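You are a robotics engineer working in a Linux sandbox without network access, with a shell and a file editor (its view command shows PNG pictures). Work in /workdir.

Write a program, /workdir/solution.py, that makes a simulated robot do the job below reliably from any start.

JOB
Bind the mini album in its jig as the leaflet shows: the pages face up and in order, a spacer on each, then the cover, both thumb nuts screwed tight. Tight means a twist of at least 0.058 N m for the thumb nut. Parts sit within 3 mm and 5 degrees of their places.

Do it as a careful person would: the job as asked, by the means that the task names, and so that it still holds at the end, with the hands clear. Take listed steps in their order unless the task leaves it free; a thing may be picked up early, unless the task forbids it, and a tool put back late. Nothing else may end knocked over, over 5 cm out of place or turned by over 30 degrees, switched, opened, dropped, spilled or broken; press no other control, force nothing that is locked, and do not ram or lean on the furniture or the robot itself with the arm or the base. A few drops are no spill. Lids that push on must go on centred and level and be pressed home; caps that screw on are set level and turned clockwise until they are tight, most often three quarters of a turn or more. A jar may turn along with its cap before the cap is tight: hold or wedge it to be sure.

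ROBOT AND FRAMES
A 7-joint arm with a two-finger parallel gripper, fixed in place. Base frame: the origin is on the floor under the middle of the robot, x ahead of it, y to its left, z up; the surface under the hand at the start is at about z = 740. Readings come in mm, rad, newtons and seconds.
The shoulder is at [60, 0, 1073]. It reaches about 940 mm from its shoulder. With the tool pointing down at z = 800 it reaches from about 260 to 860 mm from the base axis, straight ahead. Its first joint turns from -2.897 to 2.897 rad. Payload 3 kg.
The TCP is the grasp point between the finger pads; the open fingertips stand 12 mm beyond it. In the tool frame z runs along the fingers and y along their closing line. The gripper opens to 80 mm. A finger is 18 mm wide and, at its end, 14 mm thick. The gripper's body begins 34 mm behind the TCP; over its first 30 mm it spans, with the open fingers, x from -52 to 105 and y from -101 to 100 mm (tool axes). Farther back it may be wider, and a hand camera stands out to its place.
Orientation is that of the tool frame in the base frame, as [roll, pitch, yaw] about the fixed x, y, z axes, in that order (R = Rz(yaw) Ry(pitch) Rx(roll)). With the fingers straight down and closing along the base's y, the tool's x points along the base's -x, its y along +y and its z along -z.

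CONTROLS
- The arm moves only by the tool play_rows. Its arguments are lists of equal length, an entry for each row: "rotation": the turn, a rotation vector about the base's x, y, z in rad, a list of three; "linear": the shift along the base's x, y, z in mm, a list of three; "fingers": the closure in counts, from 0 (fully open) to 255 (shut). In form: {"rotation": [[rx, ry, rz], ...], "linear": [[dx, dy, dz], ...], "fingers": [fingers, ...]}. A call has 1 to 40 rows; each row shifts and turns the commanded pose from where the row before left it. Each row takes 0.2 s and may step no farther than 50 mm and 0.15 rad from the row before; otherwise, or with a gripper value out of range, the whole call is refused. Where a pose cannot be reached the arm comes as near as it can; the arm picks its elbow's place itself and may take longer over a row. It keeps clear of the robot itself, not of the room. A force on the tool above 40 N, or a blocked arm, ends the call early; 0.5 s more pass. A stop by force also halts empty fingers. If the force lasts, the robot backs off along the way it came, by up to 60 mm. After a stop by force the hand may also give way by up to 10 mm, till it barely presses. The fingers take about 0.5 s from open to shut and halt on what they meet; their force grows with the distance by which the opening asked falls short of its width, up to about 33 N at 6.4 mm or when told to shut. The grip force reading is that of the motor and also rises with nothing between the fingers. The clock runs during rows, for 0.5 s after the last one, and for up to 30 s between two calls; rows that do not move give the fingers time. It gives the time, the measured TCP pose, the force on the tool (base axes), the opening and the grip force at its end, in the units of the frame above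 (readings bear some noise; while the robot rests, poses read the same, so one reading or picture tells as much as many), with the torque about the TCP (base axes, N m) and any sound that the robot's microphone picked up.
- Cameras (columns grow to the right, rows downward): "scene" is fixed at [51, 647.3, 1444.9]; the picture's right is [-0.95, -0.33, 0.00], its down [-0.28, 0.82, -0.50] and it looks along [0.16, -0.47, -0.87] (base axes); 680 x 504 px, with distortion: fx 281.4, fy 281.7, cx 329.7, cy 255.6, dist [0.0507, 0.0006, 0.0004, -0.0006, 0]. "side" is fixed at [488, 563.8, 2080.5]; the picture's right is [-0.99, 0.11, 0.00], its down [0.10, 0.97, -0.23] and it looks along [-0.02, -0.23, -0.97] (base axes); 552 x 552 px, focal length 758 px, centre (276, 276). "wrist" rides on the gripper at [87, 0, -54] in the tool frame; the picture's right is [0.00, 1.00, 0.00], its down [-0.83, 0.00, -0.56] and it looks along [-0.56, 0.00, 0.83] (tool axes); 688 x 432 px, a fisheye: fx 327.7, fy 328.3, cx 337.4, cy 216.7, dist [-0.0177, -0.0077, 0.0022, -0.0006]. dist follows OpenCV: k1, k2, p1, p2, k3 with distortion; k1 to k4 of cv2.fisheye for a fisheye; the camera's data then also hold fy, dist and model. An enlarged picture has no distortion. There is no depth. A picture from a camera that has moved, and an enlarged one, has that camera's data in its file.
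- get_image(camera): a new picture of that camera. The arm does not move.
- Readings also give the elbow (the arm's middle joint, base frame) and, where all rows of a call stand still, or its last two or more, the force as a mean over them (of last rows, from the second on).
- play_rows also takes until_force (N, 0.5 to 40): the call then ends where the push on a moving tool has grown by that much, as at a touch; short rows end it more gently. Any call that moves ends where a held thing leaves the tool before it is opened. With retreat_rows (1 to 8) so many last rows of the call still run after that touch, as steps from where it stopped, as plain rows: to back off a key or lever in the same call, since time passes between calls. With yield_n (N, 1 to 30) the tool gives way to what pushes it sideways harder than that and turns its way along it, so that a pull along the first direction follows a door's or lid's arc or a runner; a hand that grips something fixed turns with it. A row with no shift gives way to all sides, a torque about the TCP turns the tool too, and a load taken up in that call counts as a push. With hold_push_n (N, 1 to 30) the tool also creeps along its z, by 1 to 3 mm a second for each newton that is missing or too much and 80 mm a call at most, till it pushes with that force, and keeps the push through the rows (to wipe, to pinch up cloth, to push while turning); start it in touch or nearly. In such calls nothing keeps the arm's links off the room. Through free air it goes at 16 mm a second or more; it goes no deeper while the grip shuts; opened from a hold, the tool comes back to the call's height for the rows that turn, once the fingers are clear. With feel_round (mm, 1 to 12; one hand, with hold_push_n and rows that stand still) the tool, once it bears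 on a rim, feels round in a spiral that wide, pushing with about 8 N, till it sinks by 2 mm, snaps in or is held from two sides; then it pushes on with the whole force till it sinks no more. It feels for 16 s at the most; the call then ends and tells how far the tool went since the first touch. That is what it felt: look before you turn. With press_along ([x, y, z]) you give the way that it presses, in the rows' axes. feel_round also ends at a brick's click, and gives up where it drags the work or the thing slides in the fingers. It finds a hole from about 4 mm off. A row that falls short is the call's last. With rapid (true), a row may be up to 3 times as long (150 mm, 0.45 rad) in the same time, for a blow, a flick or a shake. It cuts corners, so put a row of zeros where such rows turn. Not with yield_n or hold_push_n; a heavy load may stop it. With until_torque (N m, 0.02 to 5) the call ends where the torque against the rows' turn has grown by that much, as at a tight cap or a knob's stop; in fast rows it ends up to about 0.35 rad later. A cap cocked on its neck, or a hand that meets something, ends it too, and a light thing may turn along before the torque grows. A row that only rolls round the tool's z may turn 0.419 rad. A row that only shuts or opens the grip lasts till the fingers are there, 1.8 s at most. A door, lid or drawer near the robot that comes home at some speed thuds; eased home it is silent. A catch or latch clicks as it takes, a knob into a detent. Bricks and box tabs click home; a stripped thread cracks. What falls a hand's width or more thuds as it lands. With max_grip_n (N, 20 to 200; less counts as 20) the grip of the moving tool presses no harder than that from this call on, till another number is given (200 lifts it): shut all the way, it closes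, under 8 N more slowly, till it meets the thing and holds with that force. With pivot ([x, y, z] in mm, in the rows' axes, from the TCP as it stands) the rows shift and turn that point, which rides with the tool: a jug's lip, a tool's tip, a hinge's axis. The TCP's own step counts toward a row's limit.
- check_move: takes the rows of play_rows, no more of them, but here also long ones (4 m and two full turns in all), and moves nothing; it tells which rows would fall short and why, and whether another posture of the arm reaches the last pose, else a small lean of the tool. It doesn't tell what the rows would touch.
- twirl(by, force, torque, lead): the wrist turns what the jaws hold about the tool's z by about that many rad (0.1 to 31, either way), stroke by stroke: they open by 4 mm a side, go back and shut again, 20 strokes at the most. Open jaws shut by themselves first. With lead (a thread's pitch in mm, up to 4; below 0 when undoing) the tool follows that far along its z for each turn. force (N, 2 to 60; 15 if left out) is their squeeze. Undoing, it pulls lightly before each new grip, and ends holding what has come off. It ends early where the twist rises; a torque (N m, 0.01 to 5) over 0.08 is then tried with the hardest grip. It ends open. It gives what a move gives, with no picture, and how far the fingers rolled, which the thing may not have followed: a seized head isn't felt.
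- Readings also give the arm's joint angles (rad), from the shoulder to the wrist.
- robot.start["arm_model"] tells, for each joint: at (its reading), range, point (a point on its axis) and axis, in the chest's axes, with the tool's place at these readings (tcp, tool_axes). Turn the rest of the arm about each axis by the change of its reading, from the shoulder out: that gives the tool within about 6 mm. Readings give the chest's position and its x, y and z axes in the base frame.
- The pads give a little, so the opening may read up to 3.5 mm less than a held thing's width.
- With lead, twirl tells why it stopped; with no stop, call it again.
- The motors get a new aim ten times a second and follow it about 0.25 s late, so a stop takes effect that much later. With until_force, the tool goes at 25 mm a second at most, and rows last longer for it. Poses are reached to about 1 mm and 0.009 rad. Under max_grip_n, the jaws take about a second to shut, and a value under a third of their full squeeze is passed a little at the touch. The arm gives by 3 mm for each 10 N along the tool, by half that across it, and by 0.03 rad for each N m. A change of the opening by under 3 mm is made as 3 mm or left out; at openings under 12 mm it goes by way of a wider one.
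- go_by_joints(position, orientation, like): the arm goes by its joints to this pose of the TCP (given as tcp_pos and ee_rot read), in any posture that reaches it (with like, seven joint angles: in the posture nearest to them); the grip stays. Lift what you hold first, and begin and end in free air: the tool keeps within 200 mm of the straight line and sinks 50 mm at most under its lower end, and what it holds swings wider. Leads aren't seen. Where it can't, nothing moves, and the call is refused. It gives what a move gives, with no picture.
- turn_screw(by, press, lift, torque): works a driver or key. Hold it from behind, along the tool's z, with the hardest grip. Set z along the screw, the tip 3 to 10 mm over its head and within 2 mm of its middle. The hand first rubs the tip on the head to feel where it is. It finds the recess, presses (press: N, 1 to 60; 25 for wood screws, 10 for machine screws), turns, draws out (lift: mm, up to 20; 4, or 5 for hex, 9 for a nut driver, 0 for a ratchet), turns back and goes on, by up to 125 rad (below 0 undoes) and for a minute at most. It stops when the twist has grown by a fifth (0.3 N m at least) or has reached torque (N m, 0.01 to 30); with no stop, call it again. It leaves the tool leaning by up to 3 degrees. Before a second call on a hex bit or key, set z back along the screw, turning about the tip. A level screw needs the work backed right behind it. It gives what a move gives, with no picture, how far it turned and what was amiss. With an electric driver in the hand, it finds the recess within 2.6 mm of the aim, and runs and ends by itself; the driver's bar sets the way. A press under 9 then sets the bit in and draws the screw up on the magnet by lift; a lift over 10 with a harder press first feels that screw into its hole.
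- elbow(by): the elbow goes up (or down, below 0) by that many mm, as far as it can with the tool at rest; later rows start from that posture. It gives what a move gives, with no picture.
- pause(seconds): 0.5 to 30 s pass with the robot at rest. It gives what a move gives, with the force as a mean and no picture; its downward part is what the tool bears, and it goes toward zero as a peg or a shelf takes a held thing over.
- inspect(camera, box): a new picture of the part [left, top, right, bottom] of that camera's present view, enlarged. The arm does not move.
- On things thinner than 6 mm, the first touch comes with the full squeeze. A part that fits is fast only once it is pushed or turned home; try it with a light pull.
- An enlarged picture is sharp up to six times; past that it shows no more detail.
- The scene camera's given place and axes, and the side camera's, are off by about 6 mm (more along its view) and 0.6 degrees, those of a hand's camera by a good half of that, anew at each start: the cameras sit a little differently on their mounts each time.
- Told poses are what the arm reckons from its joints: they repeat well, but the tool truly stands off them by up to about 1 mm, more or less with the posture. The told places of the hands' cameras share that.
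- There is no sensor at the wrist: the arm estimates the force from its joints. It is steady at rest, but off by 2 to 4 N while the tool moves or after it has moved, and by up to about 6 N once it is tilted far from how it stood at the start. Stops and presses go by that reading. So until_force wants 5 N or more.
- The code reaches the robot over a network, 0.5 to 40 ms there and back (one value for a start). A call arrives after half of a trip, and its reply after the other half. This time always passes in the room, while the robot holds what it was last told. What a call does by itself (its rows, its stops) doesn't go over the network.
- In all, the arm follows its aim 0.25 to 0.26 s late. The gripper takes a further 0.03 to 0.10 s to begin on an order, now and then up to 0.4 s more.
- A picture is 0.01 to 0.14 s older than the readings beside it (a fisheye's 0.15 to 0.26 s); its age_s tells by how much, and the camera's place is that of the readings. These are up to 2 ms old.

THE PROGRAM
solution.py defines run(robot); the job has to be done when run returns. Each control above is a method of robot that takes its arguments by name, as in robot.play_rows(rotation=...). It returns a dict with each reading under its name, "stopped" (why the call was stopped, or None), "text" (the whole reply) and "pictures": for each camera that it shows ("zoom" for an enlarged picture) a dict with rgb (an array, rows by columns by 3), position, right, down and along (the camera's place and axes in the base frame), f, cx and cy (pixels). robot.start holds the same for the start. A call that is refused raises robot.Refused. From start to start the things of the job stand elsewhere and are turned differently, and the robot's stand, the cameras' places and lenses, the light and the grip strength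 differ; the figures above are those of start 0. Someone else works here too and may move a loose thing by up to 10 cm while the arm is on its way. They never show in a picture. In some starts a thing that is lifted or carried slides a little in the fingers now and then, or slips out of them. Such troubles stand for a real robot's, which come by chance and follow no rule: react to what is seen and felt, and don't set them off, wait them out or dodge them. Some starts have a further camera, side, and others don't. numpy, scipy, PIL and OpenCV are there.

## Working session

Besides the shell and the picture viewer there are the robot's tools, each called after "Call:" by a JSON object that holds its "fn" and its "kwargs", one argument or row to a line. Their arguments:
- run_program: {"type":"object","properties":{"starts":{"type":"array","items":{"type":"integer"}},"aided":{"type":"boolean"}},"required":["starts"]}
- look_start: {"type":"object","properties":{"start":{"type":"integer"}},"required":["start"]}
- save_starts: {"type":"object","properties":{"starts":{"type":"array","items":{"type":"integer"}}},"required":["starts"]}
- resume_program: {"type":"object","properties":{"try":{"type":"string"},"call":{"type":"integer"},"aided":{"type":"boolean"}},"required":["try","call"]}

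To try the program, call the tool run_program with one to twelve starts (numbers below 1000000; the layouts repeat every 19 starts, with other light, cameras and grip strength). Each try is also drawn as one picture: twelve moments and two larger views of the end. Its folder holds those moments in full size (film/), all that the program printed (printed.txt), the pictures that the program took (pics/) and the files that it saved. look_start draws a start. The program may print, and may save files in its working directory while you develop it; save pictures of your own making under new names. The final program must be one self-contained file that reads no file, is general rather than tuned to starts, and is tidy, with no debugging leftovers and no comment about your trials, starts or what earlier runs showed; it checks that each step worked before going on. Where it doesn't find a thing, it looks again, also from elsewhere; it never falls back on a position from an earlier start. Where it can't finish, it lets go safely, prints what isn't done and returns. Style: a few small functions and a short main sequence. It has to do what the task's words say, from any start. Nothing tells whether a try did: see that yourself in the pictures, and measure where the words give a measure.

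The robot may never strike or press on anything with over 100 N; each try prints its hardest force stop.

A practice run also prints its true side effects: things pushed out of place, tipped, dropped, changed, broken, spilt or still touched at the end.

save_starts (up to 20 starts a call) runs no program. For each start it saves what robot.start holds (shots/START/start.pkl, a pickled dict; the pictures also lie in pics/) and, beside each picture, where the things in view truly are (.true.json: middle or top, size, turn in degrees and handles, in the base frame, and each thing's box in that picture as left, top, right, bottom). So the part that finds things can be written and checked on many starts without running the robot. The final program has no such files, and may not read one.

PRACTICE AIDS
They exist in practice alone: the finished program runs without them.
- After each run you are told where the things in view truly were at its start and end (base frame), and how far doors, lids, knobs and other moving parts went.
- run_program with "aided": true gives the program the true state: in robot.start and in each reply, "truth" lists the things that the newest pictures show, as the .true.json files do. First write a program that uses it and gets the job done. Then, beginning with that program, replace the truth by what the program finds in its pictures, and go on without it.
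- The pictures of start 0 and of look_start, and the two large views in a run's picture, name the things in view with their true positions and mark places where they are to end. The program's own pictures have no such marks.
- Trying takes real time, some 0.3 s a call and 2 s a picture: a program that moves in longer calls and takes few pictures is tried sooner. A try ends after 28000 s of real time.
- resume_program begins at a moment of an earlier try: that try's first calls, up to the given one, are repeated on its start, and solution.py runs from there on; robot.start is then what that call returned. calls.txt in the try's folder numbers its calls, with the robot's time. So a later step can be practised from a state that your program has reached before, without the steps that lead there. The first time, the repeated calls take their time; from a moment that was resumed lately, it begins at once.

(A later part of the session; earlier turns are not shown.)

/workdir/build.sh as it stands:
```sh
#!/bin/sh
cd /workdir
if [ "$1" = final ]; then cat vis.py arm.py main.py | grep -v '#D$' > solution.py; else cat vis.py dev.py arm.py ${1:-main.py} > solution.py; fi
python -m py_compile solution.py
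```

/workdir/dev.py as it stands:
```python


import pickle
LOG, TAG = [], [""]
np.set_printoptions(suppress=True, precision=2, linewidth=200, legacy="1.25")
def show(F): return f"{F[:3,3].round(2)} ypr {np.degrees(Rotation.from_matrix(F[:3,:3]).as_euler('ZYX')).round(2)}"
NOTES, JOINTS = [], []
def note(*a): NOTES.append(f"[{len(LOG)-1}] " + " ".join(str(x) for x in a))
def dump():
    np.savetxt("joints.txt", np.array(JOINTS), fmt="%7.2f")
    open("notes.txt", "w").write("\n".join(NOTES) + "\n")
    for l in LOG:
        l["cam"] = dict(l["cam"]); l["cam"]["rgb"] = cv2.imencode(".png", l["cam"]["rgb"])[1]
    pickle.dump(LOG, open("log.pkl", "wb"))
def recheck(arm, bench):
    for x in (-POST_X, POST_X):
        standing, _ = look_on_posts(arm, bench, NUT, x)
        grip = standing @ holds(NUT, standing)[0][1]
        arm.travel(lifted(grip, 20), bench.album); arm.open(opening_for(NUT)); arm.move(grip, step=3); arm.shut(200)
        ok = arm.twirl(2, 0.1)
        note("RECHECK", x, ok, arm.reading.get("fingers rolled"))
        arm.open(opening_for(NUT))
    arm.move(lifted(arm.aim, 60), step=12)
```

Call:
{"fn": "run_program", "kwargs": {
  "starts": [247,248,249,250,251,252,253,254,255,256,257,258]
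}}

```text
start 247: the program ran to its end; ended at 1098 s after 372 calls; force stops 0; side effects: none; picture: runs/072_start247/film.png
truly, at the start (base frame, mm): heart page middle [331.0, 414.0, 755.0], turned -29.0 degrees; spacer strip middle [408.0, 176.0, 754.0], turned -37.0 degrees; star page middle [570.0, 105.0, 755.0], turned -64.0 degrees; spacer strip middle [428.0, 204.0, 754.0], turned -37.0 degrees; leaf page middle [285.0, 337.0, 755.0], turned -32.0 degrees; spacer strip middle [449.0, 231.0, 754.0], turned -37.0 degrees; butterfly page middle [726.0, 193.0, 755.0], turned -58.0 degrees; spacer strip middle [469.0, 258.0, 754.0], turned -37.0 degrees; flower page middle [377.0, 491.0, 755.0], turned -33.0 degrees; spacer strip middle [489.0, 285.0, 754.0], turned -37.0 degrees; album cover middle [648.0, 149.0, 753.0], turned -60.0 degrees; thumb nut middle [436.0, 554.0, 746.0], turned 18.0 degrees; thumb nut middle [597.0, 430.0, 746.0], turned 108.0 degrees; spacer rest middle [449.0, 231.0, 746.0], turned -37.0 degrees; album back middle [559.0, 329.0, 778.0], turned -45.0 degrees; page rest middle [648.0, 149.0, 746.0], turned -61.0 degrees
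truly, at the end (base frame, mm): heart page middle [559.0, 329.0, 762.0], turned -45.0 degrees; spacer strip middle [574.0, 343.0, 786.0], turned -45.0 degrees; star page middle [559.0, 328.0, 768.0], turned -45.0 degrees; spacer strip middle [574.0, 343.0, 781.0], turned -45.0 degrees; leaf page middle [559.0, 329.0, 774.0], turned -45.0 degrees; spacer strip middle [574.0, 343.0, 769.0], turned -45.0 degrees; butterfly page middle [559.0, 328.0, 780.0], turned -45.0 degrees; spacer strip middle [574.0, 343.0, 763.0], turned -45.0 degrees; flower page middle [559.0, 328.0, 785.0], turned -45.0 degrees; spacer strip middle [574.0, 343.0, 775.0], turned -45.0 degrees; album cover middle [559.0, 328.0, 790.0], turned -45.0 degrees; thumb nut middle [542.0, 375.0, 797.0], turned -144.0 degrees; thumb nut middle [606.0, 312.0, 797.0], turned -55.0 degrees; album back middle [559.0, 328.0, 778.0], turned -45.0 degrees; spacer rest middle [449.0, 231.0, 746.0], turned -37.0 degrees; page rest middle [648.0, 149.0, 746.0], turned -61.0 degrees

start 248: the program ran to its end; ended at 1075 s after 373 calls; force stops 0; side effects: none; picture: runs/072_start248/film.png
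truly, at the start (base frame, mm): heart page middle [358.0, 368.0, 755.0], turned -47.0 degrees; spacer strip middle [434.0, 168.0, 754.0], turned -43.0 degrees; star page middle [607.0, 46.0, 755.0], turned -50.0 degrees; spacer strip middle [457.0, 193.0, 754.0], turned -43.0 degrees; leaf page middle [290.0, 309.0, 755.0], turned -50.0 degrees; spacer strip middle [480.0, 218.0, 754.0], turned -43.0 degrees; butterfly page middle [739.0, 168.0, 755.0], turned -44.0 degrees; spacer strip middle [504.0, 243.0, 754.0], turned -43.0 degrees; flower page middle [425.0, 428.0, 755.0], turned -51.0 degrees; spacer strip middle [527.0, 268.0, 754.0], turned -43.0 degrees; album cover middle [673.0, 107.0, 753.0], turned -46.0 degrees; thumb nut middle [482.0, 518.0, 746.0], turned -86.0 degrees; thumb nut middle [589.0, 406.0, 746.0], turned -87.0 degrees; spacer rest middle [480.0, 218.0, 746.0], turned -43.0 degrees; page rest middle [673.0, 107.0, 746.0], turned -47.0 degrees; album back middle [595.0, 293.0, 778.0], turned -45.0 degrees
truly, at the end (base frame, mm): heart page middle [595.0, 293.0, 762.0], turned -45.0 degrees; spacer strip middle [610.0, 308.0, 781.0], turned -45.0 degrees; star page middle [595.0, 293.0, 768.0], turned -45.0 degrees; spacer strip middle [610.0, 307.0, 775.0], turned -45.0 degrees; leaf page middle [595.0, 293.0, 774.0], turned -45.0 degrees; spacer strip middle [609.0, 307.0, 769.0], turned -45.0 degrees; butterfly page middle [595.0, 293.0, 780.0], turned -45.0 degrees; spacer strip middle [610.0, 308.0, 763.0], turned -45.0 degrees; flower page middle [595.0, 293.0, 785.0], turned -45.0 degrees; spacer strip middle [609.0, 307.0, 786.0], turned -45.0 degrees; album cover middle [595.0, 293.0, 790.0], turned -45.0 degrees; thumb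 nut middle [641.0, 276.0, 797.0], turned 112.0 degrees; thumb nut middle [578.0, 340.0, 797.0], turned -64.0 degrees; album back middle [595.0, 293.0, 778.0], turned -45.0 degrees; spacer rest middle [480.0, 218.0, 746.0], turned -43.0 degrees; page rest middle [673.0, 107.0, 746.0], turned -47.0 degrees
The heart page slipped out of the fingers; looking for it.

start 249: the program ran to its end; ended at 1091 s after 387 calls; force stops 0; side effects: none; picture: runs/072_start249/film.png
truly, at the start (base frame, mm): heart page middle [262.0, 381.0, 755.0], turned -42.0 degrees; spacer strip middle [362.0, 169.0, 754.0], turned -41.0 degrees; star page middle [532.0, 13.0, 755.0], turned -54.0 degrees; spacer strip middle [384.0, 194.0, 754.0], turned -41.0 degrees; leaf page middle [199.0, 316.0, 755.0], turned -45.0 degrees; spacer strip middle [407.0, 220.0, 754.0], turned -41.0 degrees; butterfly page middle [672.0, 125.0, 755.0], turned -48.0 degrees; spacer strip middle [429.0, 245.0, 754.0], turned -41.0 degrees; flower page middle [324.0, 445.0, 755.0], turned -46.0 degrees; spacer strip middle [451.0, 271.0, 754.0], turned -41.0 degrees; album cover middle [602.0, 69.0, 753.0], turned -50.0 degrees; thumb nut middle [648.0, 286.0, 746.0], turned 63.0 degrees; thumb nut middle [497.0, 160.0, 746.0], turned 32.0 degrees; page rest middle [602.0, 69.0, 746.0], turned -51.0 degrees
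truly, at the end (base frame, mm): heart page middle [524.0, 294.0, 762.0], turned -45.0 degrees; spacer strip middle [538.0, 308.0, 781.0], turned -45.0 degrees; star page middle [524.0, 293.0, 768.0], turned -45.0 degrees; spacer strip middle [538.0, 308.0, 775.0], turned -45.0 degrees; leaf page middle [523.0, 294.0, 774.0], turned -45.0 degrees; spacer strip middle [538.0, 308.0, 769.0], turned -45.0 degrees; butterfly page middle [524.0, 294.0, 780.0], turned -45.0 degrees; spacer strip middle [538.0, 308.0, 763.0], turned -45.0 degrees; flower page middle [524.0, 294.0, 785.0], turned -45.0 degrees; spacer strip middle [538.0, 308.0, 786.0], turned -45.0 degrees; album cover middle [524.0, 293.0, 790.0], turned -45.0 degrees; thumb nut middle [506.0, 340.0, 797.0], turned -95.0 degrees; thumb nut middle [570.0, 277.0, 797.0], turned -130.0 degrees; album back middle [524.0, 294.0, 778.0], turned -45.0 degrees; spacer rest middle [407.0, 220.0, 746.0], turned -41.0 degrees; page rest middle [602.0, 69.0, 746.0], turned -51.0 degrees
The leaf page slipped out of the fingers; looking for it.
The leaf page slipped out of the fingers; looking for it.

start 250: the program ran to its end; ended at 1067 s after 378 calls; force stops 0; side effects: none; picture: runs/072_start250/film.png
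truly, at the start (base frame, mm): heart page middle [-13.0, 483.0, 755.0], turned 13.0 degrees; spacer strip middle [180.0, 317.0, 754.0], turned -17.0 degrees; star page middle [410.0, 399.0, 755.0], turned -12.0 degrees; spacer strip middle [190.0, 350.0, 754.0], turned -17.0 degrees; leaf page middle [3.0, 395.0, 755.0], turned 10.0 degrees; spacer strip middle [200.0, 382.0, 754.0], turned -17.0 degrees; butterfly page middle [439.0, 577.0, 755.0], turned -6.0 degrees; spacer strip middle [209.0, 415.0, 754.0], turned -17.0 degrees; flower page middle [-30.0, 572.0, 755.0], turned 9.0 degrees; spacer strip middle [219.0, 448.0, 754.0], turned -17.0 degrees; album cover middle [425.0, 488.0, 753.0], turned -8.0 degrees; thumb nut middle [105.0, 447.0, 746.0], turned 7.0 degrees; thumb nut middle [230.0, 587.0, 746.0], turned -69.0 degrees; page rest middle [425.0, 488.0, 746.0], turned -9.0 degrees; spacer rest middle [200.0, 382.0, 746.0], turned -17.0 degrees; album back middle [213.0, 528.0, 778.0], turned 0.0 degrees
truly, at the end (base frame, mm): heart page middle [213.0, 528.0, 762.0], turned 0.0 degrees; spacer strip middle [213.0, 549.0, 786.0], turned 0.0 degrees; star page middle [213.0, 528.0, 768.0], turned 0.0 degrees; spacer strip middle [213.0, 548.0, 781.0], turned 0.0 degrees; leaf page middle [213.0, 528.0, 774.0], turned 0.0 degrees; spacer strip middle [213.0, 549.0, 775.0], turned 0.0 degrees; butterfly page middle [213.0, 528.0, 780.0], turned 0.0 degrees; spacer strip middle [213.0, 549.0, 763.0], turned 0.0 degrees; flower page middle [213.0, 527.0, 785.0], turned 0.0 degrees; spacer strip middle [213.0, 549.0, 769.0], turned 0.0 degrees; album cover middle [214.0, 528.0, 790.0], turned 1.0 degrees; thumb nut middle [258.0, 549.0, 797.0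], turned -177.0 degrees; thumb nut middle [168.0, 549.0, 797.0], turned -76.0 degrees; album back middle [213.0, 528.0, 778.0], turned 0.0 degrees; spacer rest middle [200.0, 382.0, 746.0], turned -17.0 degrees; page rest middle [425.0, 488.0, 746.0], turned -9.0 degrees

start 251: the program ran to its end; ended at 1154 s after 410 calls; force stops 0; side effects: none; picture: runs/072_start251/film.png
truly, at the start (base frame, mm): heart page middle [333.0, 427.0, 755.0], turned -39.0 degrees; spacer strip middle [375.0, 146.0, 754.0], turned -26.0 degrees; star page middle [584.0, 44.0, 755.0], turned -57.0 degrees; spacer strip middle [390.0, 177.0, 754.0], turned -26.0 degrees; leaf page middle [275.0, 359.0, 755.0], turned -42.0 degrees; spacer strip middle [405.0, 207.0, 754.0], turned -26.0 degrees; butterfly page middle [729.0, 151.0, 755.0], turned -51.0 degrees; spacer strip middle [420.0, 238.0, 754.0], turned -26.0 degrees; flower page middle [392.0, 495.0, 755.0], turned -43.0 degrees; spacer strip middle [435.0, 268.0, 754.0], turned -26.0 degrees; album cover middle [656.0, 98.0, 753.0], turned -53.0 degrees; thumb nut middle [656.0, 275.0, 746.0], turned -68.0 degrees; thumb nut middle [500.0, 120.0, 746.0], turned 55.0 degrees; spacer rest middle [405.0, 207.0, 746.0], turned -26.0 degrees; page rest middle [656.0, 98.0, 746.0], turned -54.0 degrees; album back middle [524.0, 293.0, 778.0], turned -45.0 degrees
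truly, at the end (base frame, mm): heart page middle [524.0, 293.0, 762.0], turned -45.0 degrees; spacer strip middle [539.0, 308.0, 786.0], turned -45.0 degrees; star page middle [524.0, 293.0, 768.0], turned -45.0 degrees; spacer strip middle [539.0, 308.0, 781.0], turned -45.0 degrees; leaf page middle [524.0, 293.0, 774.0], turned -45.0 degrees; spacer strip middle [539.0, 308.0, 775.0], turned -45.0 degrees; butterfly page middle [524.0, 293.0, 780.0], turned -45.0 degrees; spacer strip middle [539.0, 308.0, 763.0], turned -45.0 degrees; flower page middle [524.0, 293.0, 785.0], turned -45.0 degrees; spacer strip middle [539.0, 308.0, 769.0], turned -45.0 degrees; album cover middle [524.0, 293.0, 790.0], turned -45.0 degrees; thumb nut middle [507.0, 340.0, 797.0], turned 110.0 degrees; thumb nut middle [571.0, 277.0, 797.0], turned -98.0 degrees; album back middle [524.0, 293.0, 778.0], turned -45.0 degrees; spacer rest middle [405.0, 207.0, 746.0], turned -26.0 degrees; page rest middle [656.0, 98.0, 746.0], turned -54.0 degrees
The butterfly page slipped out of the fingers; looking for it.
The flower page slipped out of the fingers; looking for it.
The flower page slipped out of the fingers; looking for it.

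start 252: the program ran to its end; ended at 1215 s after 443 calls; force stops 0; side effects: none; picture: runs/072_start252/film.png
truly, at the start (base frame, mm): heart page middle [218.0, 456.0, 755.0], turned -44.0 degrees; spacer strip middle [319.0, 201.0, 754.0], turned -32.0 degrees; star page middle [496.0, 78.0, 755.0], turned -43.0 degrees; spacer strip middle [337.0, 230.0, 754.0], turned -32.0 degrees; leaf page middle [154.0, 393.0, 755.0], turned -47.0 degrees; spacer strip middle [355.0, 259.0, 754.0], turned -32.0 degrees; butterfly page middle [612.0, 216.0, 755.0], turned -37.0 degrees; spacer strip middle [373.0, 287.0, 754.0], turned -32.0 degrees; flower page middle [283.0, 519.0, 755.0], turned -48.0 degrees; spacer strip middle [392.0, 316.0, 754.0], turned -32.0 degrees; album cover middle [554.0, 147.0, 753.0], turned -39.0 degrees; thumb nut middle [455.0, 451.0, 746.0], turned -90.0 degrees; thumb nut middle [540.0, 373.0, 746.0], turned -166.0 degrees; album back middle [453.0, 364.0, 778.0], turned -45.0 degrees; page rest middle [218.0, 456.0, 746.0], turned -46.0 degrees; spacer rest middle [355.0, 259.0, 746.0], turned -32.0 degrees
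truly, at the end (base frame, mm): heart page middle [453.0, 364.0, 762.0], turned -45.0 degrees; spacer strip middle [468.0, 379.0, 786.0], turned -45.0 degrees; star page middle [453.0, 365.0, 768.0], turned -45.0 degrees; spacer strip middle [468.0, 379.0, 781.0], turned -45.0 degrees; leaf page middle [453.0, 365.0, 774.0], turned -45.0 degrees; spacer strip middle [468.0, 379.0, 769.0], turned -45.0 degrees; butterfly page middle [453.0, 365.0, 780.0], turned -45.0 degrees; spacer strip middle [468.0, 380.0, 763.0], turned -45.0 degrees; flower page middle [453.0, 365.0, 785.0], turned -45.0 degrees; spacer strip middle [468.0, 379.0, 775.0], turned -45.0 degrees; album cover middle [453.0, 364.0, 790.0], turned -45.0 degrees; thumb nut middle [500.0, 348.0, 797.0], turned 112.0 degrees; thumb nut middle [436.0, 411.0, 797.0], turned 11.0 degrees; album back middle [453.0, 365.0, 778.0], turned -45.0 degrees; spacer rest middle [355.0, 259.0, 746.0], turned -32.0 degrees; leaflet middle [585.0, 586.0, 873.0], turned -34.0 degrees
The star page slipped out of the fingers; looking for it.
The flower page slipped out of the fingers; looking for it.
The album cover slipped out of the fingers; looking for it.

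start 253: the program ran to its end; ended at 1021 s after 352 calls; force stops 0; side effects: none; picture: runs/072_start253/film.png
truly, at the start (base frame, mm): heart page middle [397.0, -218.0, 755.0], turned -128.0 degrees; spacer strip middle [136.0, -322.0, 754.0], turned -145.0 degrees; star page middle [16.0, -493.0, 755.0], turned -143.0 degrees; spacer strip middle [155.0, -350.0, 754.0], turned -145.0 degrees; leaf page middle [329.0, -160.0, 755.0], turned -131.0 degrees; spacer strip middle [175.0, -378.0, 754.0], turned -145.0 degrees; butterfly page middle [131.0, -632.0, 755.0], turned -137.0 degrees; spacer strip middle [194.0, -406.0, 754.0], turned -145.0 degrees; flower page middle [466.0, -276.0, 755.0], turned -132.0 degrees; spacer strip middle [214.0, -433.0, 754.0], turned -145.0 degrees; album cover middle [73.0, -562.0, 753.0], turned -139.0 degrees; thumb nut middle [296.0, -292.0, 746.0], turned -112.0 degrees; thumb nut middle [218.0, -669.0, 746.0], turned -121.0 degrees; page rest middle [397.0, -218.0, 746.0], turned -130.0 degrees; spacer rest middle [175.0, -378.0, 746.0], turned -145.0 degrees; album back middle [293.0, -453.0, 778.0], turned -135.0 degrees
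truly, at the end (base frame, mm): heart page middle [293.0, -453.0, 762.0], turned -135.0 degrees; spacer strip middle [308.0, -468.0, 781.0], turned -135.0 degrees; star page middle [293.0, -453.0, 768.0], turned -135.0 degrees; spacer strip middle [308.0, -468.0, 775.0], turned -135.0 degrees; leaf page middle [293.0, -453.0, 774.0], turned -135.0 degrees; spacer strip middle [308.0, -468.0, 769.0], turned -135.0 degrees; butterfly page middle [293.0, -453.0, 780.0], turned -135.0 degrees; spacer strip middle [308.0, -468.0, 763.0], turned -135.0 degrees; flower page middle [293.0, -453.0, 785.0], turned -135.0 degrees; spacer strip middle [308.0, -468.0, 786.0], turned -135.0 degrees; album cover middle [293.0, -453.0, 790.0], turned -135.0 degrees; thumb nut middle [276.0, -500.0, 797.0], turned 108.0 degrees; thumb nut middle [340.0, -436.0, 797.0], turned -10.0 degrees; album back middle [293.0, -453.0, 778.0], turned -135.0 degrees; spacer rest middle [175.0, -378.0, 746.0], turned -145.0 degrees; page rest middle [73.0, -562.0, 746.0], turned -140.0 degrees

start 254: the program ran to its end; ended at 1044 s after 372 calls; force stops 0; side effects: none; picture: runs/072_start254/film.png
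truly, at the start (base frame, mm): heart page middle [223.0, 452.0, 755.0], turned -40.0 degrees; spacer strip middle [306.0, 208.0, 754.0], turned -28.0 degrees; star page middle [464.0, 85.0, 755.0], turned -48.0 degrees; spacer strip middle [322.0, 238.0, 754.0], turned -28.0 degrees; leaf page middle [164.0, 385.0, 755.0], turned -43.0 degrees; spacer strip middle [338.0, 268.0, 754.0], turned -28.0 degrees; butterfly page middle [592.0, 211.0, 755.0], turned -42.0 degrees; spacer strip middle [354.0, 298.0, 754.0], turned -28.0 degrees; flower page middle [283.0, 519.0, 755.0], turned -44.0 degrees; spacer strip middle [370.0, 328.0, 754.0], turned -28.0 degrees; album cover middle [528.0, 148.0, 753.0], turned -44.0 degrees; thumb nut middle [500.0, 436.0, 746.0], turned 55.0 degrees; thumb nut middle [642.0, 118.0, 746.0], turned 124.0 degrees; page rest middle [223.0, 452.0, 746.0], turned -42.0 degrees; spacer rest middle [338.0, 268.0, 746.0], turned -28.0 degrees; album back middle [453.0, 364.0, 778.0], turned -45.0 degrees
truly, at the end (base frame, mm): heart page middle [454.0, 364.0, 762.0], turned -45.0 degrees; spacer strip middle [469.0, 378.0, 786.0], turned -45.0 degrees; star page middle [454.0, 364.0, 768.0], turned -45.0 degrees; spacer strip middle [469.0, 378.0, 775.0], turned -45.0 degrees; leaf page middle [454.0, 364.0, 774.0], turned -45.0 degrees; spacer strip middle [468.0, 379.0, 769.0], turned -45.0 degrees; butterfly page middle [454.0, 364.0, 780.0], turned -44.0 degrees; spacer strip middle [469.0, 378.0, 763.0], turned -45.0 degrees; flower page middle [454.0, 364.0, 785.0], turned -44.0 degrees; spacer strip middle [468.0, 379.0, 781.0], turned -45.0 degrees; album cover middle [454.0, 364.0, 790.0], turned -44.0 degrees; thumb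 nut middle [437.0, 411.0, 797.0], turned -124.0 degrees; thumb nut middle [500.0, 347.0, 797.0], turned 52.0 degrees; album back middle [454.0, 364.0, 778.0], turned -45.0 degrees; spacer rest middle [338.0, 268.0, 746.0], turned -28.0 degrees; page rest middle [223.0, 452.0, 746.0], turned -42.0 degrees

start 255: the program ran to its end; ended at 1048 s after 371 calls; force stops 0; side effects: none; picture: runs/072_start255/film.png
truly, at the start (base frame, mm): heart page middle [441.0, 444.0, 755.0], turned -35.0 degrees; spacer strip middle [502.0, 153.0, 754.0], turned -23.0 degrees; star page middle [636.0, 36.0, 755.0], turned -56.0 degrees; spacer strip middle [515.0, 185.0, 754.0], turned -23.0 degrees; leaf page middle [388.0, 372.0, 755.0], turned -38.0 degrees; spacer strip middle [528.0, 216.0, 754.0], turned -23.0 degrees; butterfly page middle [779.0, 146.0, 755.0], turned -50.0 degrees; spacer strip middle [542.0, 247.0, 754.0], turned -23.0 degrees; flower page middle [495.0, 516.0, 755.0], turned -39.0 degrees; spacer strip middle [555.0, 279.0, 754.0], turned -23.0 degrees; album cover middle [708.0, 91.0, 753.0], turned -52.0 degrees; thumb nut middle [739.0, 359.0, 746.0], turned -83.0 degrees; thumb nut middle [824.0, 221.0, 746.0], turned -60.0 degrees; page rest middle [441.0, 444.0, 746.0], turned -37.0 degrees; spacer rest middle [528.0, 216.0, 746.0], turned -23.0 degrees; album back middle [630.0, 329.0, 778.0], turned -45.0 degrees
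truly, at the end (base frame, mm): heart page middle [630.0, 329.0, 762.0], turned -45.0 degrees; spacer strip middle [645.0, 343.0, 786.0], turned -45.0 degrees; star page middle [630.0, 329.0, 768.0], turned -45.0 degrees; spacer strip middle [645.0, 343.0, 781.0], turned -45.0 degrees; leaf page middle [630.0, 328.0, 774.0], turned -45.0 degrees; spacer strip middle [645.0, 343.0, 775.0], turned -45.0 degrees; butterfly page middle [630.0, 328.0, 780.0], turned -45.0 degrees; spacer strip middle [645.0, 343.0, 763.0], turned -45.0 degrees; flower page middle [630.0, 329.0, 785.0], turned -45.0 degrees; spacer strip middle [645.0, 343.0, 769.0], turned -45.0 degrees; album cover middle [630.0, 329.0, 790.0], turned -45.0 degrees; thumb nut middle [613.0, 375.0, 797.0], turned 138.0 degrees; thumb nut middle [677.0, 312.0, 797.0], turned 163.0 degrees; album back middle [630.0, 329.0, 778.0], turned -45.0 degrees; spacer rest middle [528.0, 216.0, 746.0], turned -23.0 degrees; page rest middle [708.0, 91.0, 746.0], turned -53.0 degrees

start 256: the program ran to its end; ended at 1021 s after 358 calls; force stops 0; side effects: none; picture: runs/072_start256/film.png
truly, at the start (base frame, mm): heart page middle [355.0, -269.0, 755.0], turned -121.0 degrees; spacer strip middle [127.0, -330.0, 754.0], turned -146.0 degrees; star page middle [-30.0, -481.0, 755.0], turned -141.0 degrees; spacer strip middle [146.0, -358.0, 754.0], turned -146.0 degrees; leaf page middle [279.0, -220.0, 755.0], turned -124.0 degrees; spacer strip middle [166.0, -386.0, 754.0], turned -146.0 degrees; butterfly page middle [92.0, -614.0, 755.0], turned -135.0 degrees; spacer strip middle [185.0, -414.0, 754.0], turned -146.0 degrees; flower page middle [430.0, -317.0, 755.0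], turned -125.0 degrees; spacer strip middle [204.0, -443.0, 754.0], turned -146.0 degrees; album cover middle [31.0, -548.0, 753.0], turned -137.0 degrees; thumb nut middle [277.0, -560.0, 746.0], turned -158.0 degrees; thumb nut middle [229.0, -668.0, 746.0], turned 22.0 degrees; spacer rest middle [166.0, -386.0, 746.0], turned -146.0 degrees; page rest middle [31.0, -548.0, 746.0], turned -138.0 degrees; album back middle [258.0, -489.0, 778.0], turned -135.0 degrees
truly, at the end (base frame, mm): heart page middle [258.0, -489.0, 762.0], turned -135.0 degrees; spacer strip middle [272.0, -503.0, 781.0], turned -135.0 degrees; star page middle [258.0, -489.0, 768.0], turned -135.0 degrees; spacer strip middle [272.0, -503.0, 775.0], turned -135.0 degrees; leaf page middle [258.0, -489.0, 774.0], turned -135.0 degrees; spacer strip middle [272.0, -503.0, 769.0], turned -135.0 degrees; butterfly page middle [258.0, -489.0, 780.0], turned -135.0 degrees; spacer strip middle [272.0, -503.0, 763.0], turned -135.0 degrees; flower page middle [258.0, -488.0, 785.0], turned -135.0 degrees; spacer strip middle [272.0, -503.0, 786.0], turned -135.0 degrees; album cover middle [258.0, -488.0, 790.0], turned -135.0 degrees; thumb nut middle [241.0, -536.0, 797.0], turned 47.0 degrees; thumb nut middle [304.0, -472.0, 797.0], turned -132.0 degrees; album back middle [257.0, -489.0, 778.0], turned -135.0 degrees; spacer rest middle [166.0, -386.0, 746.0], turned -146.0 degrees; page rest middle [31.0, -548.0, 746.0], turned -138.0 degrees

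start 257: the program ran to its end; ended at 1048 s after 361 calls; force stops 0; side effects: none; picture: runs/072_start257/film.png
truly, at the start (base frame, mm): heart page middle [444.0, 59.0, 755.0], turned -93.0 degrees; spacer strip middle [298.0, -128.0, 754.0], turned -93.0 degrees; star page middle [368.0, -379.0, 755.0], turned -91.0 degrees; spacer strip middle [332.0, -130.0, 754.0], turned -93.0 degrees; leaf page middle [354.0, 67.0, 755.0], turned -96.0 degrees; spacer strip middle [366.0, -132.0, 754.0], turned -93.0 degrees; butterfly page middle [548.0, -371.0, 755.0], turned -85.0 degrees; spacer strip middle [400.0, -134.0, 754.0], turned -93.0 degrees; flower page middle [533.0, 51.0, 755.0], turned -97.0 degrees; spacer strip middle [434.0, -136.0, 754.0], turned -93.0 degrees; album cover middle [458.0, -375.0, 753.0], turned -87.0 degrees; thumb nut middle [680.0, 110.0, 746.0], turned -61.0 degrees; thumb nut middle [620.0, -68.0, 746.0], turned 85.0 degrees; page rest middle [458.0, -375.0, 746.0], turned -88.0 degrees; spacer rest middle [366.0, -132.0, 746.0], turned -93.0 degrees; album back middle [528.0, -163.0, 778.0], turned -90.0 degrees
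truly, at the end (base frame, mm): heart page middle [528.0, -163.0, 762.0], turned -90.0 degrees; spacer strip middle [548.0, -163.0, 786.0], turned -90.0 degrees; star page middle [528.0, -163.0, 768.0], turned -90.0 degrees; spacer strip middle [548.0, -163.0, 781.0], turned -90.0 degrees; leaf page middle [528.0, -163.0, 774.0], turned -90.0 degrees; spacer strip middle [548.0, -163.0, 775.0], turned -90.0 degrees; butterfly page middle [527.0, -163.0, 780.0], turned -90.0 degrees; spacer strip middle [548.0, -163.0, 769.0], turned -90.0 degrees; flower page middle [527.0, -163.0, 785.0], turned -90.0 degrees; spacer strip middle [548.0, -163.0, 763.0], turned -90.0 degrees; album cover middle [527.0, -163.0, 790.0], turned -90.0 degrees; thumb nut middle [549.0, -118.0, 797.0], turned -159.0 degrees; thumb nut middle [549.0, -208.0, 797.0], turned -112.0 degrees; album back middle [528.0, -163.0, 778.0], turned -90.0 degrees; spacer rest middle [366.0, -132.0, 746.0], turned -93.0 degrees; page rest middle [458.0, -375.0, 746.0], turned -88.0 degrees

start 258: the program ran to its end; ended at 1149 s after 411 calls; force stops 0; side effects: none; picture: runs/072_start258/film.png
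truly, at the start (base frame, mm): heart page middle [408.0, 21.0, 755.0], turned -81.0 degrees; spacer strip middle [313.0, -175.0, 754.0], turned -82.0 degrees; star page middle [321.0, -450.0, 755.0], turned -87.0 degrees; spacer strip middle [347.0, -170.0, 754.0], turned -82.0 degrees; leaf page middle [319.0, 10.0, 755.0], turned -84.0 degrees; spacer strip middle [381.0, -166.0, 754.0], turned -82.0 degrees; butterfly page middle [499.0, -430.0, 755.0], turned -81.0 degrees; spacer strip middle [414.0, -161.0, 754.0], turned -82.0 degrees; flower page middle [497.0, 32.0, 755.0], turned -85.0 degrees; spacer strip middle [448.0, -157.0, 754.0], turned -82.0 degrees; album cover middle [410.0, -440.0, 753.0], turned -83.0 degrees; thumb nut middle [617.0, -265.0, 746.0], turned 136.0 degrees; thumb nut middle [461.0, -276.0, 746.0], turned -70.0 degrees; page rest middle [408.0, 21.0, 746.0], turned -83.0 degrees; pine tree card middle [633.0, 428.0, 791.0], turned -90.0 degrees; fence card middle [561.0, 480.0, 763.0], turned -90.0 degrees
truly, at the end (base frame, mm): heart page middle [528.0, -213.0, 762.0], turned -90.0 degrees; spacer strip middle [549.0, -213.0, 786.0], turned -90.0 degrees; star page middle [528.0, -213.0, 768.0], turned -90.0 degrees; spacer strip middle [549.0, -213.0, 781.0], turned -90.0 degrees; leaf page middle [528.0, -213.0, 774.0], turned -90.0 degrees; spacer strip middle [549.0, -213.0, 775.0], turned -90.0 degrees; butterfly page middle [528.0, -213.0, 780.0], turned -90.0 degrees; spacer strip middle [549.0, -213.0, 763.0], turned -90.0 degrees; flower page middle [528.0, -213.0, 785.0], turned -90.0 degrees; spacer strip middle [549.0, -213.0, 769.0], turned -90.0 degrees; album cover middle [528.0, -213.0, 790.0], turned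 -90.0 degrees; thumb nut middle [549.0, -168.0, 797.0], turned -34.0 degrees; thumb nut middle [549.0, -258.0, 797.0], turned 106.0 degrees; album back middle [528.0, -213.0, 778.0], turned -90.0 degrees; spacer rest middle [381.0, -166.0, 746.0], turned -82.0 degrees; page rest middle [408.0, 21.0, 746.0], turned -83.0 degrees
The star page slipped out of the fingers; looking for it.
```

```bash
cd /workdir && ./build.sh && sed -n 18,48p runs/072_start248/calls.txt | tr '\n' ';'; ls runs/072_start248/pics | head -30 | tr '\n' ' '
```

```text
18 26.7 s inspect;19 28.5 s play_rows;20 32.6 s play_rows;21 32.6 s get_image;22 38.8 s play_rows;23 38.8 s inspect;24 39.8 s play_rows;25 45.3 s play_rows;26 50.8 s play_rows;27 52.8 s play_rows;28 54.9 s play_rows;29 56.0 s play_rows;30 56.7 s play_rows;31 60.2 s play_rows;32 61.4 s play_rows;33 61.4 s inspect;34 64.8 s play_rows;35 64.8 s get_image;36 71.8 s play_rows;37 71.8 s inspect;38 73.6 s play_rows;39 79.1 s play_rows;40 84.7 s play_rows;41 86.4 s play_rows;42 88.3 s play_rows;43 89.8 s play_rows;44 89.8 s inspect;45 91.8 s play_rows;46 91.8 s inspect;47 93.6 s play_rows;48 93.6 s inspect;000_scene.json 000_scene.png 000_side.json 000_side.png 000_wrist.json 000_wrist.png 002_wrist.json 002_wrist.png 005_wrist.json 005_wrist.png 007_wrist.json 007_wrist.png 009_zoom.json 009_zoom.png 012_zoom.json 012_zoom.png 014_zoom.json 014_zoom.png 017_zoom.json 017_zoom.png 019_zoom.json 019_zoom.png 021_zoom.json 021_zoom.png 025_wrist.json 025_wrist.png 028_zoom.json 028_zoom.png 042_zoom.json 042_zoom.png 
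```

Call:
{"fn": "run_program", "kwargs": {
  "starts": [248,249,251,252,258]
}}

```text
start 248: the program ran to its end; ended at 1061 s after 385 calls; force stops 0; side effects: none; picture: runs/073_start248/film.png
truly, at the start (base frame, mm): heart page middle [358.0, 368.0, 755.0], turned -47.0 degrees; spacer strip middle [434.0, 168.0, 754.0], turned -43.0 degrees; star page middle [607.0, 46.0, 755.0], turned -50.0 degrees; spacer strip middle [457.0, 193.0, 754.0], turned -43.0 degrees; leaf page middle [290.0, 309.0, 755.0], turned -50.0 degrees; spacer strip middle [480.0, 218.0, 754.0], turned -43.0 degrees; butterfly page middle [739.0, 168.0, 755.0], turned -44.0 degrees; spacer strip middle [504.0, 243.0, 754.0], turned -43.0 degrees; flower page middle [425.0, 428.0, 755.0], turned -51.0 degrees; spacer strip middle [527.0, 268.0, 754.0], turned -43.0 degrees; album cover middle [673.0, 107.0, 753.0], turned -46.0 degrees; thumb nut middle [482.0, 518.0, 746.0], turned -86.0 degrees; thumb nut middle [589.0, 406.0, 746.0], turned -87.0 degrees; spacer rest middle [480.0, 218.0, 746.0], turned -43.0 degrees; page rest middle [673.0, 107.0, 746.0], turned -47.0 degrees; album back middle [595.0, 293.0, 778.0], turned -45.0 degrees
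truly, at the end (base frame, mm): heart page middle [595.0, 294.0, 762.0], turned -45.0 degrees; spacer strip middle [610.0, 308.0, 781.0], turned -44.0 degrees; star page middle [595.0, 293.0, 768.0], turned -44.0 degrees; spacer strip middle [610.0, 308.0, 775.0], turned -44.0 degrees; leaf page middle [595.0, 293.0, 774.0], turned -44.0 degrees; spacer strip middle [610.0, 308.0, 769.0], turned -44.0 degrees; butterfly page middle [595.0, 294.0, 780.0], turned -45.0 degrees; spacer strip middle [610.0, 308.0, 763.0], turned -44.0 degrees; flower page middle [595.0, 293.0, 785.0], turned -44.0 degrees; spacer strip middle [610.0, 308.0, 786.0], turned -44.0 degrees; album cover middle [595.0, 293.0, 790.0], turned -45.0 degrees; thumb nut middle [642.0, 277.0, 797.0], turned 114.0 degrees; thumb nut middle [578.0, 340.0, 797.0], turned -70.0 degrees; album back middle [595.0, 293.0, 778.0], turned -45.0 degrees; spacer rest middle [480.0, 218.0, 746.0], turned -43.0 degrees; page rest middle [358.0, 368.0, 746.0], turned -49.0 degrees
The flower page slipped out of the fingers; looking for it.

start 249: the program ran to its end; ended at 1302 s after 471 calls; force stops 0; side effects: none; picture: runs/073_start249/film.png
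truly, at the start (base frame, mm): heart page middle [262.0, 381.0, 755.0], turned -42.0 degrees; spacer strip middle [362.0, 169.0, 754.0], turned -41.0 degrees; star page middle [532.0, 13.0, 755.0], turned -54.0 degrees; spacer strip middle [384.0, 194.0, 754.0], turned -41.0 degrees; leaf page middle [199.0, 316.0, 755.0], turned -45.0 degrees; spacer strip middle [407.0, 220.0, 754.0], turned -41.0 degrees; butterfly page middle [672.0, 125.0, 755.0], turned -48.0 degrees; spacer strip middle [429.0, 245.0, 754.0], turned -41.0 degrees; flower page middle [324.0, 445.0, 755.0], turned -46.0 degrees; spacer strip middle [451.0, 271.0, 754.0], turned -41.0 degrees; album cover middle [602.0, 69.0, 753.0], turned -50.0 degrees; thumb nut middle [648.0, 286.0, 746.0], turned 63.0 degrees; thumb nut middle [497.0, 160.0, 746.0], turned 32.0 degrees; page rest middle [602.0, 69.0, 746.0], turned -51.0 degrees
truly, at the end (base frame, mm): heart page middle [524.0, 293.0, 762.0], turned -45.0 degrees; spacer strip middle [539.0, 308.0, 781.0], turned -45.0 degrees; star page middle [524.0, 293.0, 768.0], turned -45.0 degrees; spacer strip middle [539.0, 308.0, 775.0], turned -45.0 degrees; leaf page middle [524.0, 293.0, 774.0], turned -45.0 degrees; spacer strip middle [539.0, 308.0, 769.0], turned -45.0 degrees; butterfly page middle [525.0, 293.0, 780.0], turned -45.0 degrees; spacer strip middle [539.0, 308.0, 763.0], turned -45.0 degrees; flower page middle [524.0, 293.0, 785.0], turned -45.0 degrees; spacer strip middle [539.0, 308.0, 786.0], turned -45.0 degrees; album cover middle [524.0, 293.0, 790.0], turned -45.0 degrees; thumb nut middle [571.0, 276.0, 797.0], turned -98.0 degrees; thumb nut middle [507.0, 340.0, 797.0], turned -128.0 degrees; album back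 middle [524.0, 293.0, 778.0], turned -45.0 degrees; spacer rest middle [398.0, 210.0, 746.0], turned -41.0 degrees; page rest middle [602.0, 69.0, 746.0], turned -51.0 degrees
The heart page slipped out of the fingers; looking for it.
The spacer strip slipped out of the fingers; looking for it.

start 251: the program ran to its end; ended at 996 s after 343 calls; force stops 0; side effects: none; picture: runs/073_start251/film.png
truly, at the start (base frame, mm): heart page middle [333.0, 427.0, 755.0], turned -39.0 degrees; spacer strip middle [375.0, 146.0, 754.0], turned -26.0 degrees; star page middle [584.0, 44.0, 755.0], turned -57.0 degrees; spacer strip middle [390.0, 177.0, 754.0], turned -26.0 degrees; leaf page middle [275.0, 359.0, 755.0], turned -42.0 degrees; spacer strip middle [405.0, 207.0, 754.0], turned -26.0 degrees; butterfly page middle [729.0, 151.0, 755.0], turned -51.0 degrees; spacer strip middle [420.0, 238.0, 754.0], turned -26.0 degrees; flower page middle [392.0, 495.0, 755.0], turned -43.0 degrees; spacer strip middle [435.0, 268.0, 754.0], turned -26.0 degrees; album cover middle [656.0, 98.0, 753.0], turned -53.0 degrees; thumb nut middle [656.0, 275.0, 746.0], turned -68.0 degrees; thumb nut middle [500.0, 120.0, 746.0], turned 55.0 degrees; spacer rest middle [405.0, 207.0, 746.0], turned -26.0 degrees; page rest middle [656.0, 98.0, 746.0], turned -54.0 degrees; album back middle [524.0, 293.0, 778.0], turned -45.0 degrees
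truly, at the end (base frame, mm): heart page middle [524.0, 294.0, 762.0], turned -45.0 degrees; spacer strip middle [539.0, 308.0, 786.0], turned -45.0 degrees; star page middle [524.0, 294.0, 768.0], turned -45.0 degrees; spacer strip middle [539.0, 308.0, 781.0], turned -45.0 degrees; leaf page middle [524.0, 294.0, 774.0], turned -45.0 degrees; spacer strip middle [539.0, 308.0, 775.0], turned -45.0 degrees; butterfly page middle [525.0, 293.0, 780.0], turned -45.0 degrees; spacer strip middle [539.0, 309.0, 763.0], turned -45.0 degrees; flower page middle [524.0, 294.0, 785.0], turned -45.0 degrees; spacer strip middle [539.0, 308.0, 769.0], turned -45.0 degrees; album cover middle [524.0, 294.0, 790.0], turned -45.0 degrees; thumb nut middle [507.0, 340.0, 797.0], turned 112.0 degrees; thumb nut middle [571.0, 277.0, 797.0], turned -93.0 degrees; album back middle [524.0, 294.0, 778.0], turned -45.0 degrees; spacer rest middle [405.0, 207.0, 746.0], turned -26.0 degrees; page rest middle [333.0, 427.0, 746.0], turned -41.0 degrees

start 252: the program ran to its end; ended at 1007 s after 356 calls; force stops 0; side effects: none; picture: runs/073_start252/film.png
truly, at the start (base frame, mm): heart page middle [218.0, 456.0, 755.0], turned -44.0 degrees; spacer strip middle [319.0, 201.0, 754.0], turned -32.0 degrees; star page middle [496.0, 78.0, 755.0], turned -43.0 degrees; spacer strip middle [337.0, 230.0, 754.0], turned -32.0 degrees; leaf page middle [154.0, 393.0, 755.0], turned -47.0 degrees; spacer strip middle [355.0, 259.0, 754.0], turned -32.0 degrees; butterfly page middle [612.0, 216.0, 755.0], turned -37.0 degrees; spacer strip middle [373.0, 287.0, 754.0], turned -32.0 degrees; flower page middle [283.0, 519.0, 755.0], turned -48.0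 degrees; spacer strip middle [392.0, 316.0, 754.0], turned -32.0 degrees; album cover middle [554.0, 147.0, 753.0], turned -39.0 degrees; thumb nut middle [455.0, 451.0, 746.0], turned -90.0 degrees; thumb nut middle [540.0, 373.0, 746.0], turned -166.0 degrees; album back middle [453.0, 364.0, 778.0], turned -45.0 degrees; page rest middle [218.0, 456.0, 746.0], turned -46.0 degrees; spacer rest middle [355.0, 259.0, 746.0], turned -32.0 degrees
truly, at the end (base frame, mm): heart page middle [454.0, 364.0, 762.0], turned -45.0 degrees; spacer strip middle [469.0, 379.0, 786.0], turned -45.0 degrees; star page middle [454.0, 364.0, 768.0], turned -45.0 degrees; spacer strip middle [469.0, 379.0, 781.0], turned -45.0 degrees; leaf page middle [454.0, 364.0, 774.0], turned -45.0 degrees; spacer strip middle [469.0, 378.0, 769.0], turned -45.0 degrees; butterfly page middle [454.0, 364.0, 780.0], turned -45.0 degrees; spacer strip middle [468.0, 379.0, 763.0], turned -45.0 degrees; flower page middle [454.0, 364.0, 785.0], turned -45.0 degrees; spacer strip middle [469.0, 379.0, 775.0], turned -45.0 degrees; album cover middle [454.0, 364.0, 790.0], turned -45.0 degrees; thumb nut middle [437.0, 411.0, 797.0], turned 110.0 degrees; thumb nut middle [500.0, 347.0, 797.0], turned 48.0 degrees; album back middle [454.0, 364.0, 778.0], turned -45.0 degrees; spacer rest middle [355.0, 259.0, 746.0], turned -32.0 degrees; page rest middle [218.0, 456.0, 746.0], turned -46.0 degrees

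start 258: the program ran to its end; ended at 1112 s after 390 calls; force stops 0; side effects: none; picture: runs/073_start258/film.png
truly, at the start (base frame, mm): heart page middle [408.0, 21.0, 755.0], turned -81.0 degrees; spacer strip middle [313.0, -175.0, 754.0], turned -82.0 degrees; star page middle [321.0, -450.0, 755.0], turned -87.0 degrees; spacer strip middle [347.0, -170.0, 754.0], turned -82.0 degrees; leaf page middle [319.0, 10.0, 755.0], turned -84.0 degrees; spacer strip middle [381.0, -166.0, 754.0], turned -82.0 degrees; butterfly page middle [499.0, -430.0, 755.0], turned -81.0 degrees; spacer strip middle [414.0, -161.0, 754.0], turned -82.0 degrees; flower page middle [497.0, 32.0, 755.0], turned -85.0 degrees; spacer strip middle [448.0, -157.0, 754.0], turned -82.0 degrees; album cover middle [410.0, -440.0, 753.0], turned -83.0 degrees; thumb nut middle [617.0, -265.0, 746.0], turned 136.0 degrees; thumb nut middle [461.0, -276.0, 746.0], turned -70.0 degrees; page rest middle [408.0, 21.0, 746.0], turned -83.0 degrees; pine tree card middle [633.0, 428.0, 791.0], turned -90.0 degrees; fence card middle [561.0, 480.0, 763.0], turned -90.0 degrees
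truly, at the end (base frame, mm): heart page middle [528.0, -213.0, 762.0], turned -90.0 degrees; spacer strip middle [549.0, -213.0, 781.0], turned -90.0 degrees; star page middle [528.0, -213.0, 768.0], turned -90.0 degrees; spacer strip middle [549.0, -213.0, 786.0], turned -90.0 degrees; leaf page middle [528.0, -213.0, 774.0], turned -90.0 degrees; spacer strip middle [549.0, -213.0, 775.0], turned -90.0 degrees; butterfly page middle [528.0, -213.0, 780.0], turned -90.0 degrees; spacer strip middle [549.0, -213.0, 763.0], turned -90.0 degrees; flower page middle [528.0, -213.0, 785.0], turned -90.0 degrees; spacer strip middle [549.0, -213.0, 769.0], turned -90.0 degrees; album cover middle [528.0, -213.0, 790.0], turned -90.0 degrees; thumb nut middle [549.0, -258.0, 797.0], turned -28.0 degrees; thumb nut middle [549.0, -168.0, 797.0], turned 105.0 degrees; album back middle [528.0, -213.0, 778.0], turned -90.0 degrees; spacer rest middle [381.0, -166.0, 746.0], turned -82.0 degrees; page rest middle [410.0, -440.0, 746.0], turned -84.0 degrees
The star page slipped out of the fingers; looking for it.
```

```bash
cd /workdir && grep -B4 -A1 "left the" runs/073*/notes.txt | cut -c6-215; echo; for r in 04 05 06 071 073; do echo $r $(grep -h "level 44" runs/$r*/notes.txt | awk '$NF>50{n++; s+=$NF; a[$NF]++} END{print n, s/n}'); done
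```

```text
073_start248/notes.txt-[65]   seen 0.75 0.99 True [-214.27  -24.74   -2.82] ypr [-5.41  0.06  0.04]
073_start248/notes.txt-[65] hold -3.77 [-214.27  -24.74   -2.82] ypr [-5.41  0.06  0.04] lean 0.0 0.0 1.0 [103.1  76.7  60.9 112.1 101.5]
073_start248/notes.txt-[66] close flower page 0.94 [425.23 427.76 753.53] ypr [-50.52  -0.23  -0.26]
073_start248/notes.txt-[66] at grip [ 0.1 -0.3  0.4] [-2.1, -0.8, 0.0]
073_start248/notes.txt:[66] STOP stopped in row 6: the held thing left the tool; the commanded pose is now the measured one [546.5, 330.7, 835.0] [-2.4, 0.6, 0.7] 32.4 426.4
073_start248/notes.txt-[67]   posts [ 0.04 -0.14 -0.02] 1.0

073_start249/notes.txt-[9]   seen 0.72 1.0 True [-247.04 -123.7    -3.28] ypr [2.61 0.09 0.07]
073_start249/notes.txt-[9] hold -3.83 [-247.04 -123.7    -3.28] ypr [2.61 0.09 0.07] lean 0.0 0.0 1.0 [146.4 133.  103.4 155.4 125. ]
073_start249/notes.txt-[10] close heart page 0.97 [261.75 379.93 754.34] ypr [-42.03  -0.19  -0.51]
073_start249/notes.txt-[10] at grip [0.2 0.5 0.1] [-0.6, 2.8, 0.9]
073_start249/notes.txt:[10] STOP stopped in row 4: the held thing left the tool; the commanded pose is now the measured one [376.1, 341.7, 835.2] [-1.5, 2.7, -0.4] 27.7 55.7
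073_start249/notes.txt-[11]   posts [ 0.2  -0.27 -0.33] 1.0

073_start249/notes.txt-[63] hold -4.38 [ -27.68 -202.94   -3.06] ypr [3.83 0.04 0.07] lean 0.0 0.0 1.0 [124.4  50.7 132.4 124.1 122. ]
073_start249/notes.txt-[64] close spacer strip 0.86 [361.49 168.11 756.32] ypr [-40.94   0.18  -0.09]
073_start249/notes.txt-[64]   holes 1.2 0.8 [361.84 167.77 755.92] ypr [-40.71   0.     0.  ]
073_start249/notes.txt-[64] at grip [0.4 0.1 0.4] [-1.1, 1.4, 1.2]
073_start249/notes.txt:[64] STOP stopped in row 8: the held thing left the tool; the commanded pose is now the measured one [538.6, 305.1, 834.5] [-1.0, 1.2, 1.0] 0.0 424.1
073_start249/notes.txt-[65]   posts [-0.05 -0.15  0.17] 1.0

073_start258/notes.txt-[23]   seen 0.79 0.86 True [ 236.45 -207.11   -4.71] ypr [3.49 0.08 0.04]
073_start258/notes.txt-[23] hold -3.26 [ 236.45 -207.11   -4.71] ypr [3.49 0.08 0.04] lean 0.0 0.0 1.0 [ 96.3  84.3  55.1 105.3  60.3]
073_start258/notes.txt-[24] close star page 0.96 [ 320.13 -449.76  753.83] ypr [-86.58  -0.18  -0.19]
073_start258/notes.txt-[24] at grip [ 0.3 -0.1 -0.2] [1.2, 1.8, 0.5]
073_start258/notes.txt:[24] STOP stopped in row 4: the held thing left the tool; the commanded pose is now the measured one [391.3, -368.6, 835.5] [0.5, 0.7, 1.0] 27.6 149.3
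073_start258/notes.txt-[25]   posts [ 0.03 -0.05 -0.03] 1.0

04 139 57.0647
05 257 57.0638
06 91 57.0286
071 36 56.9917
073 31 57.0387
```

```bash
cd /workdir && ./build.sh final && md5sum solution.py && cp solution.py final_candidate.py
```

```text
3fc9bcbf8ccb808d484edfc24e9b94ca  solution.py
```

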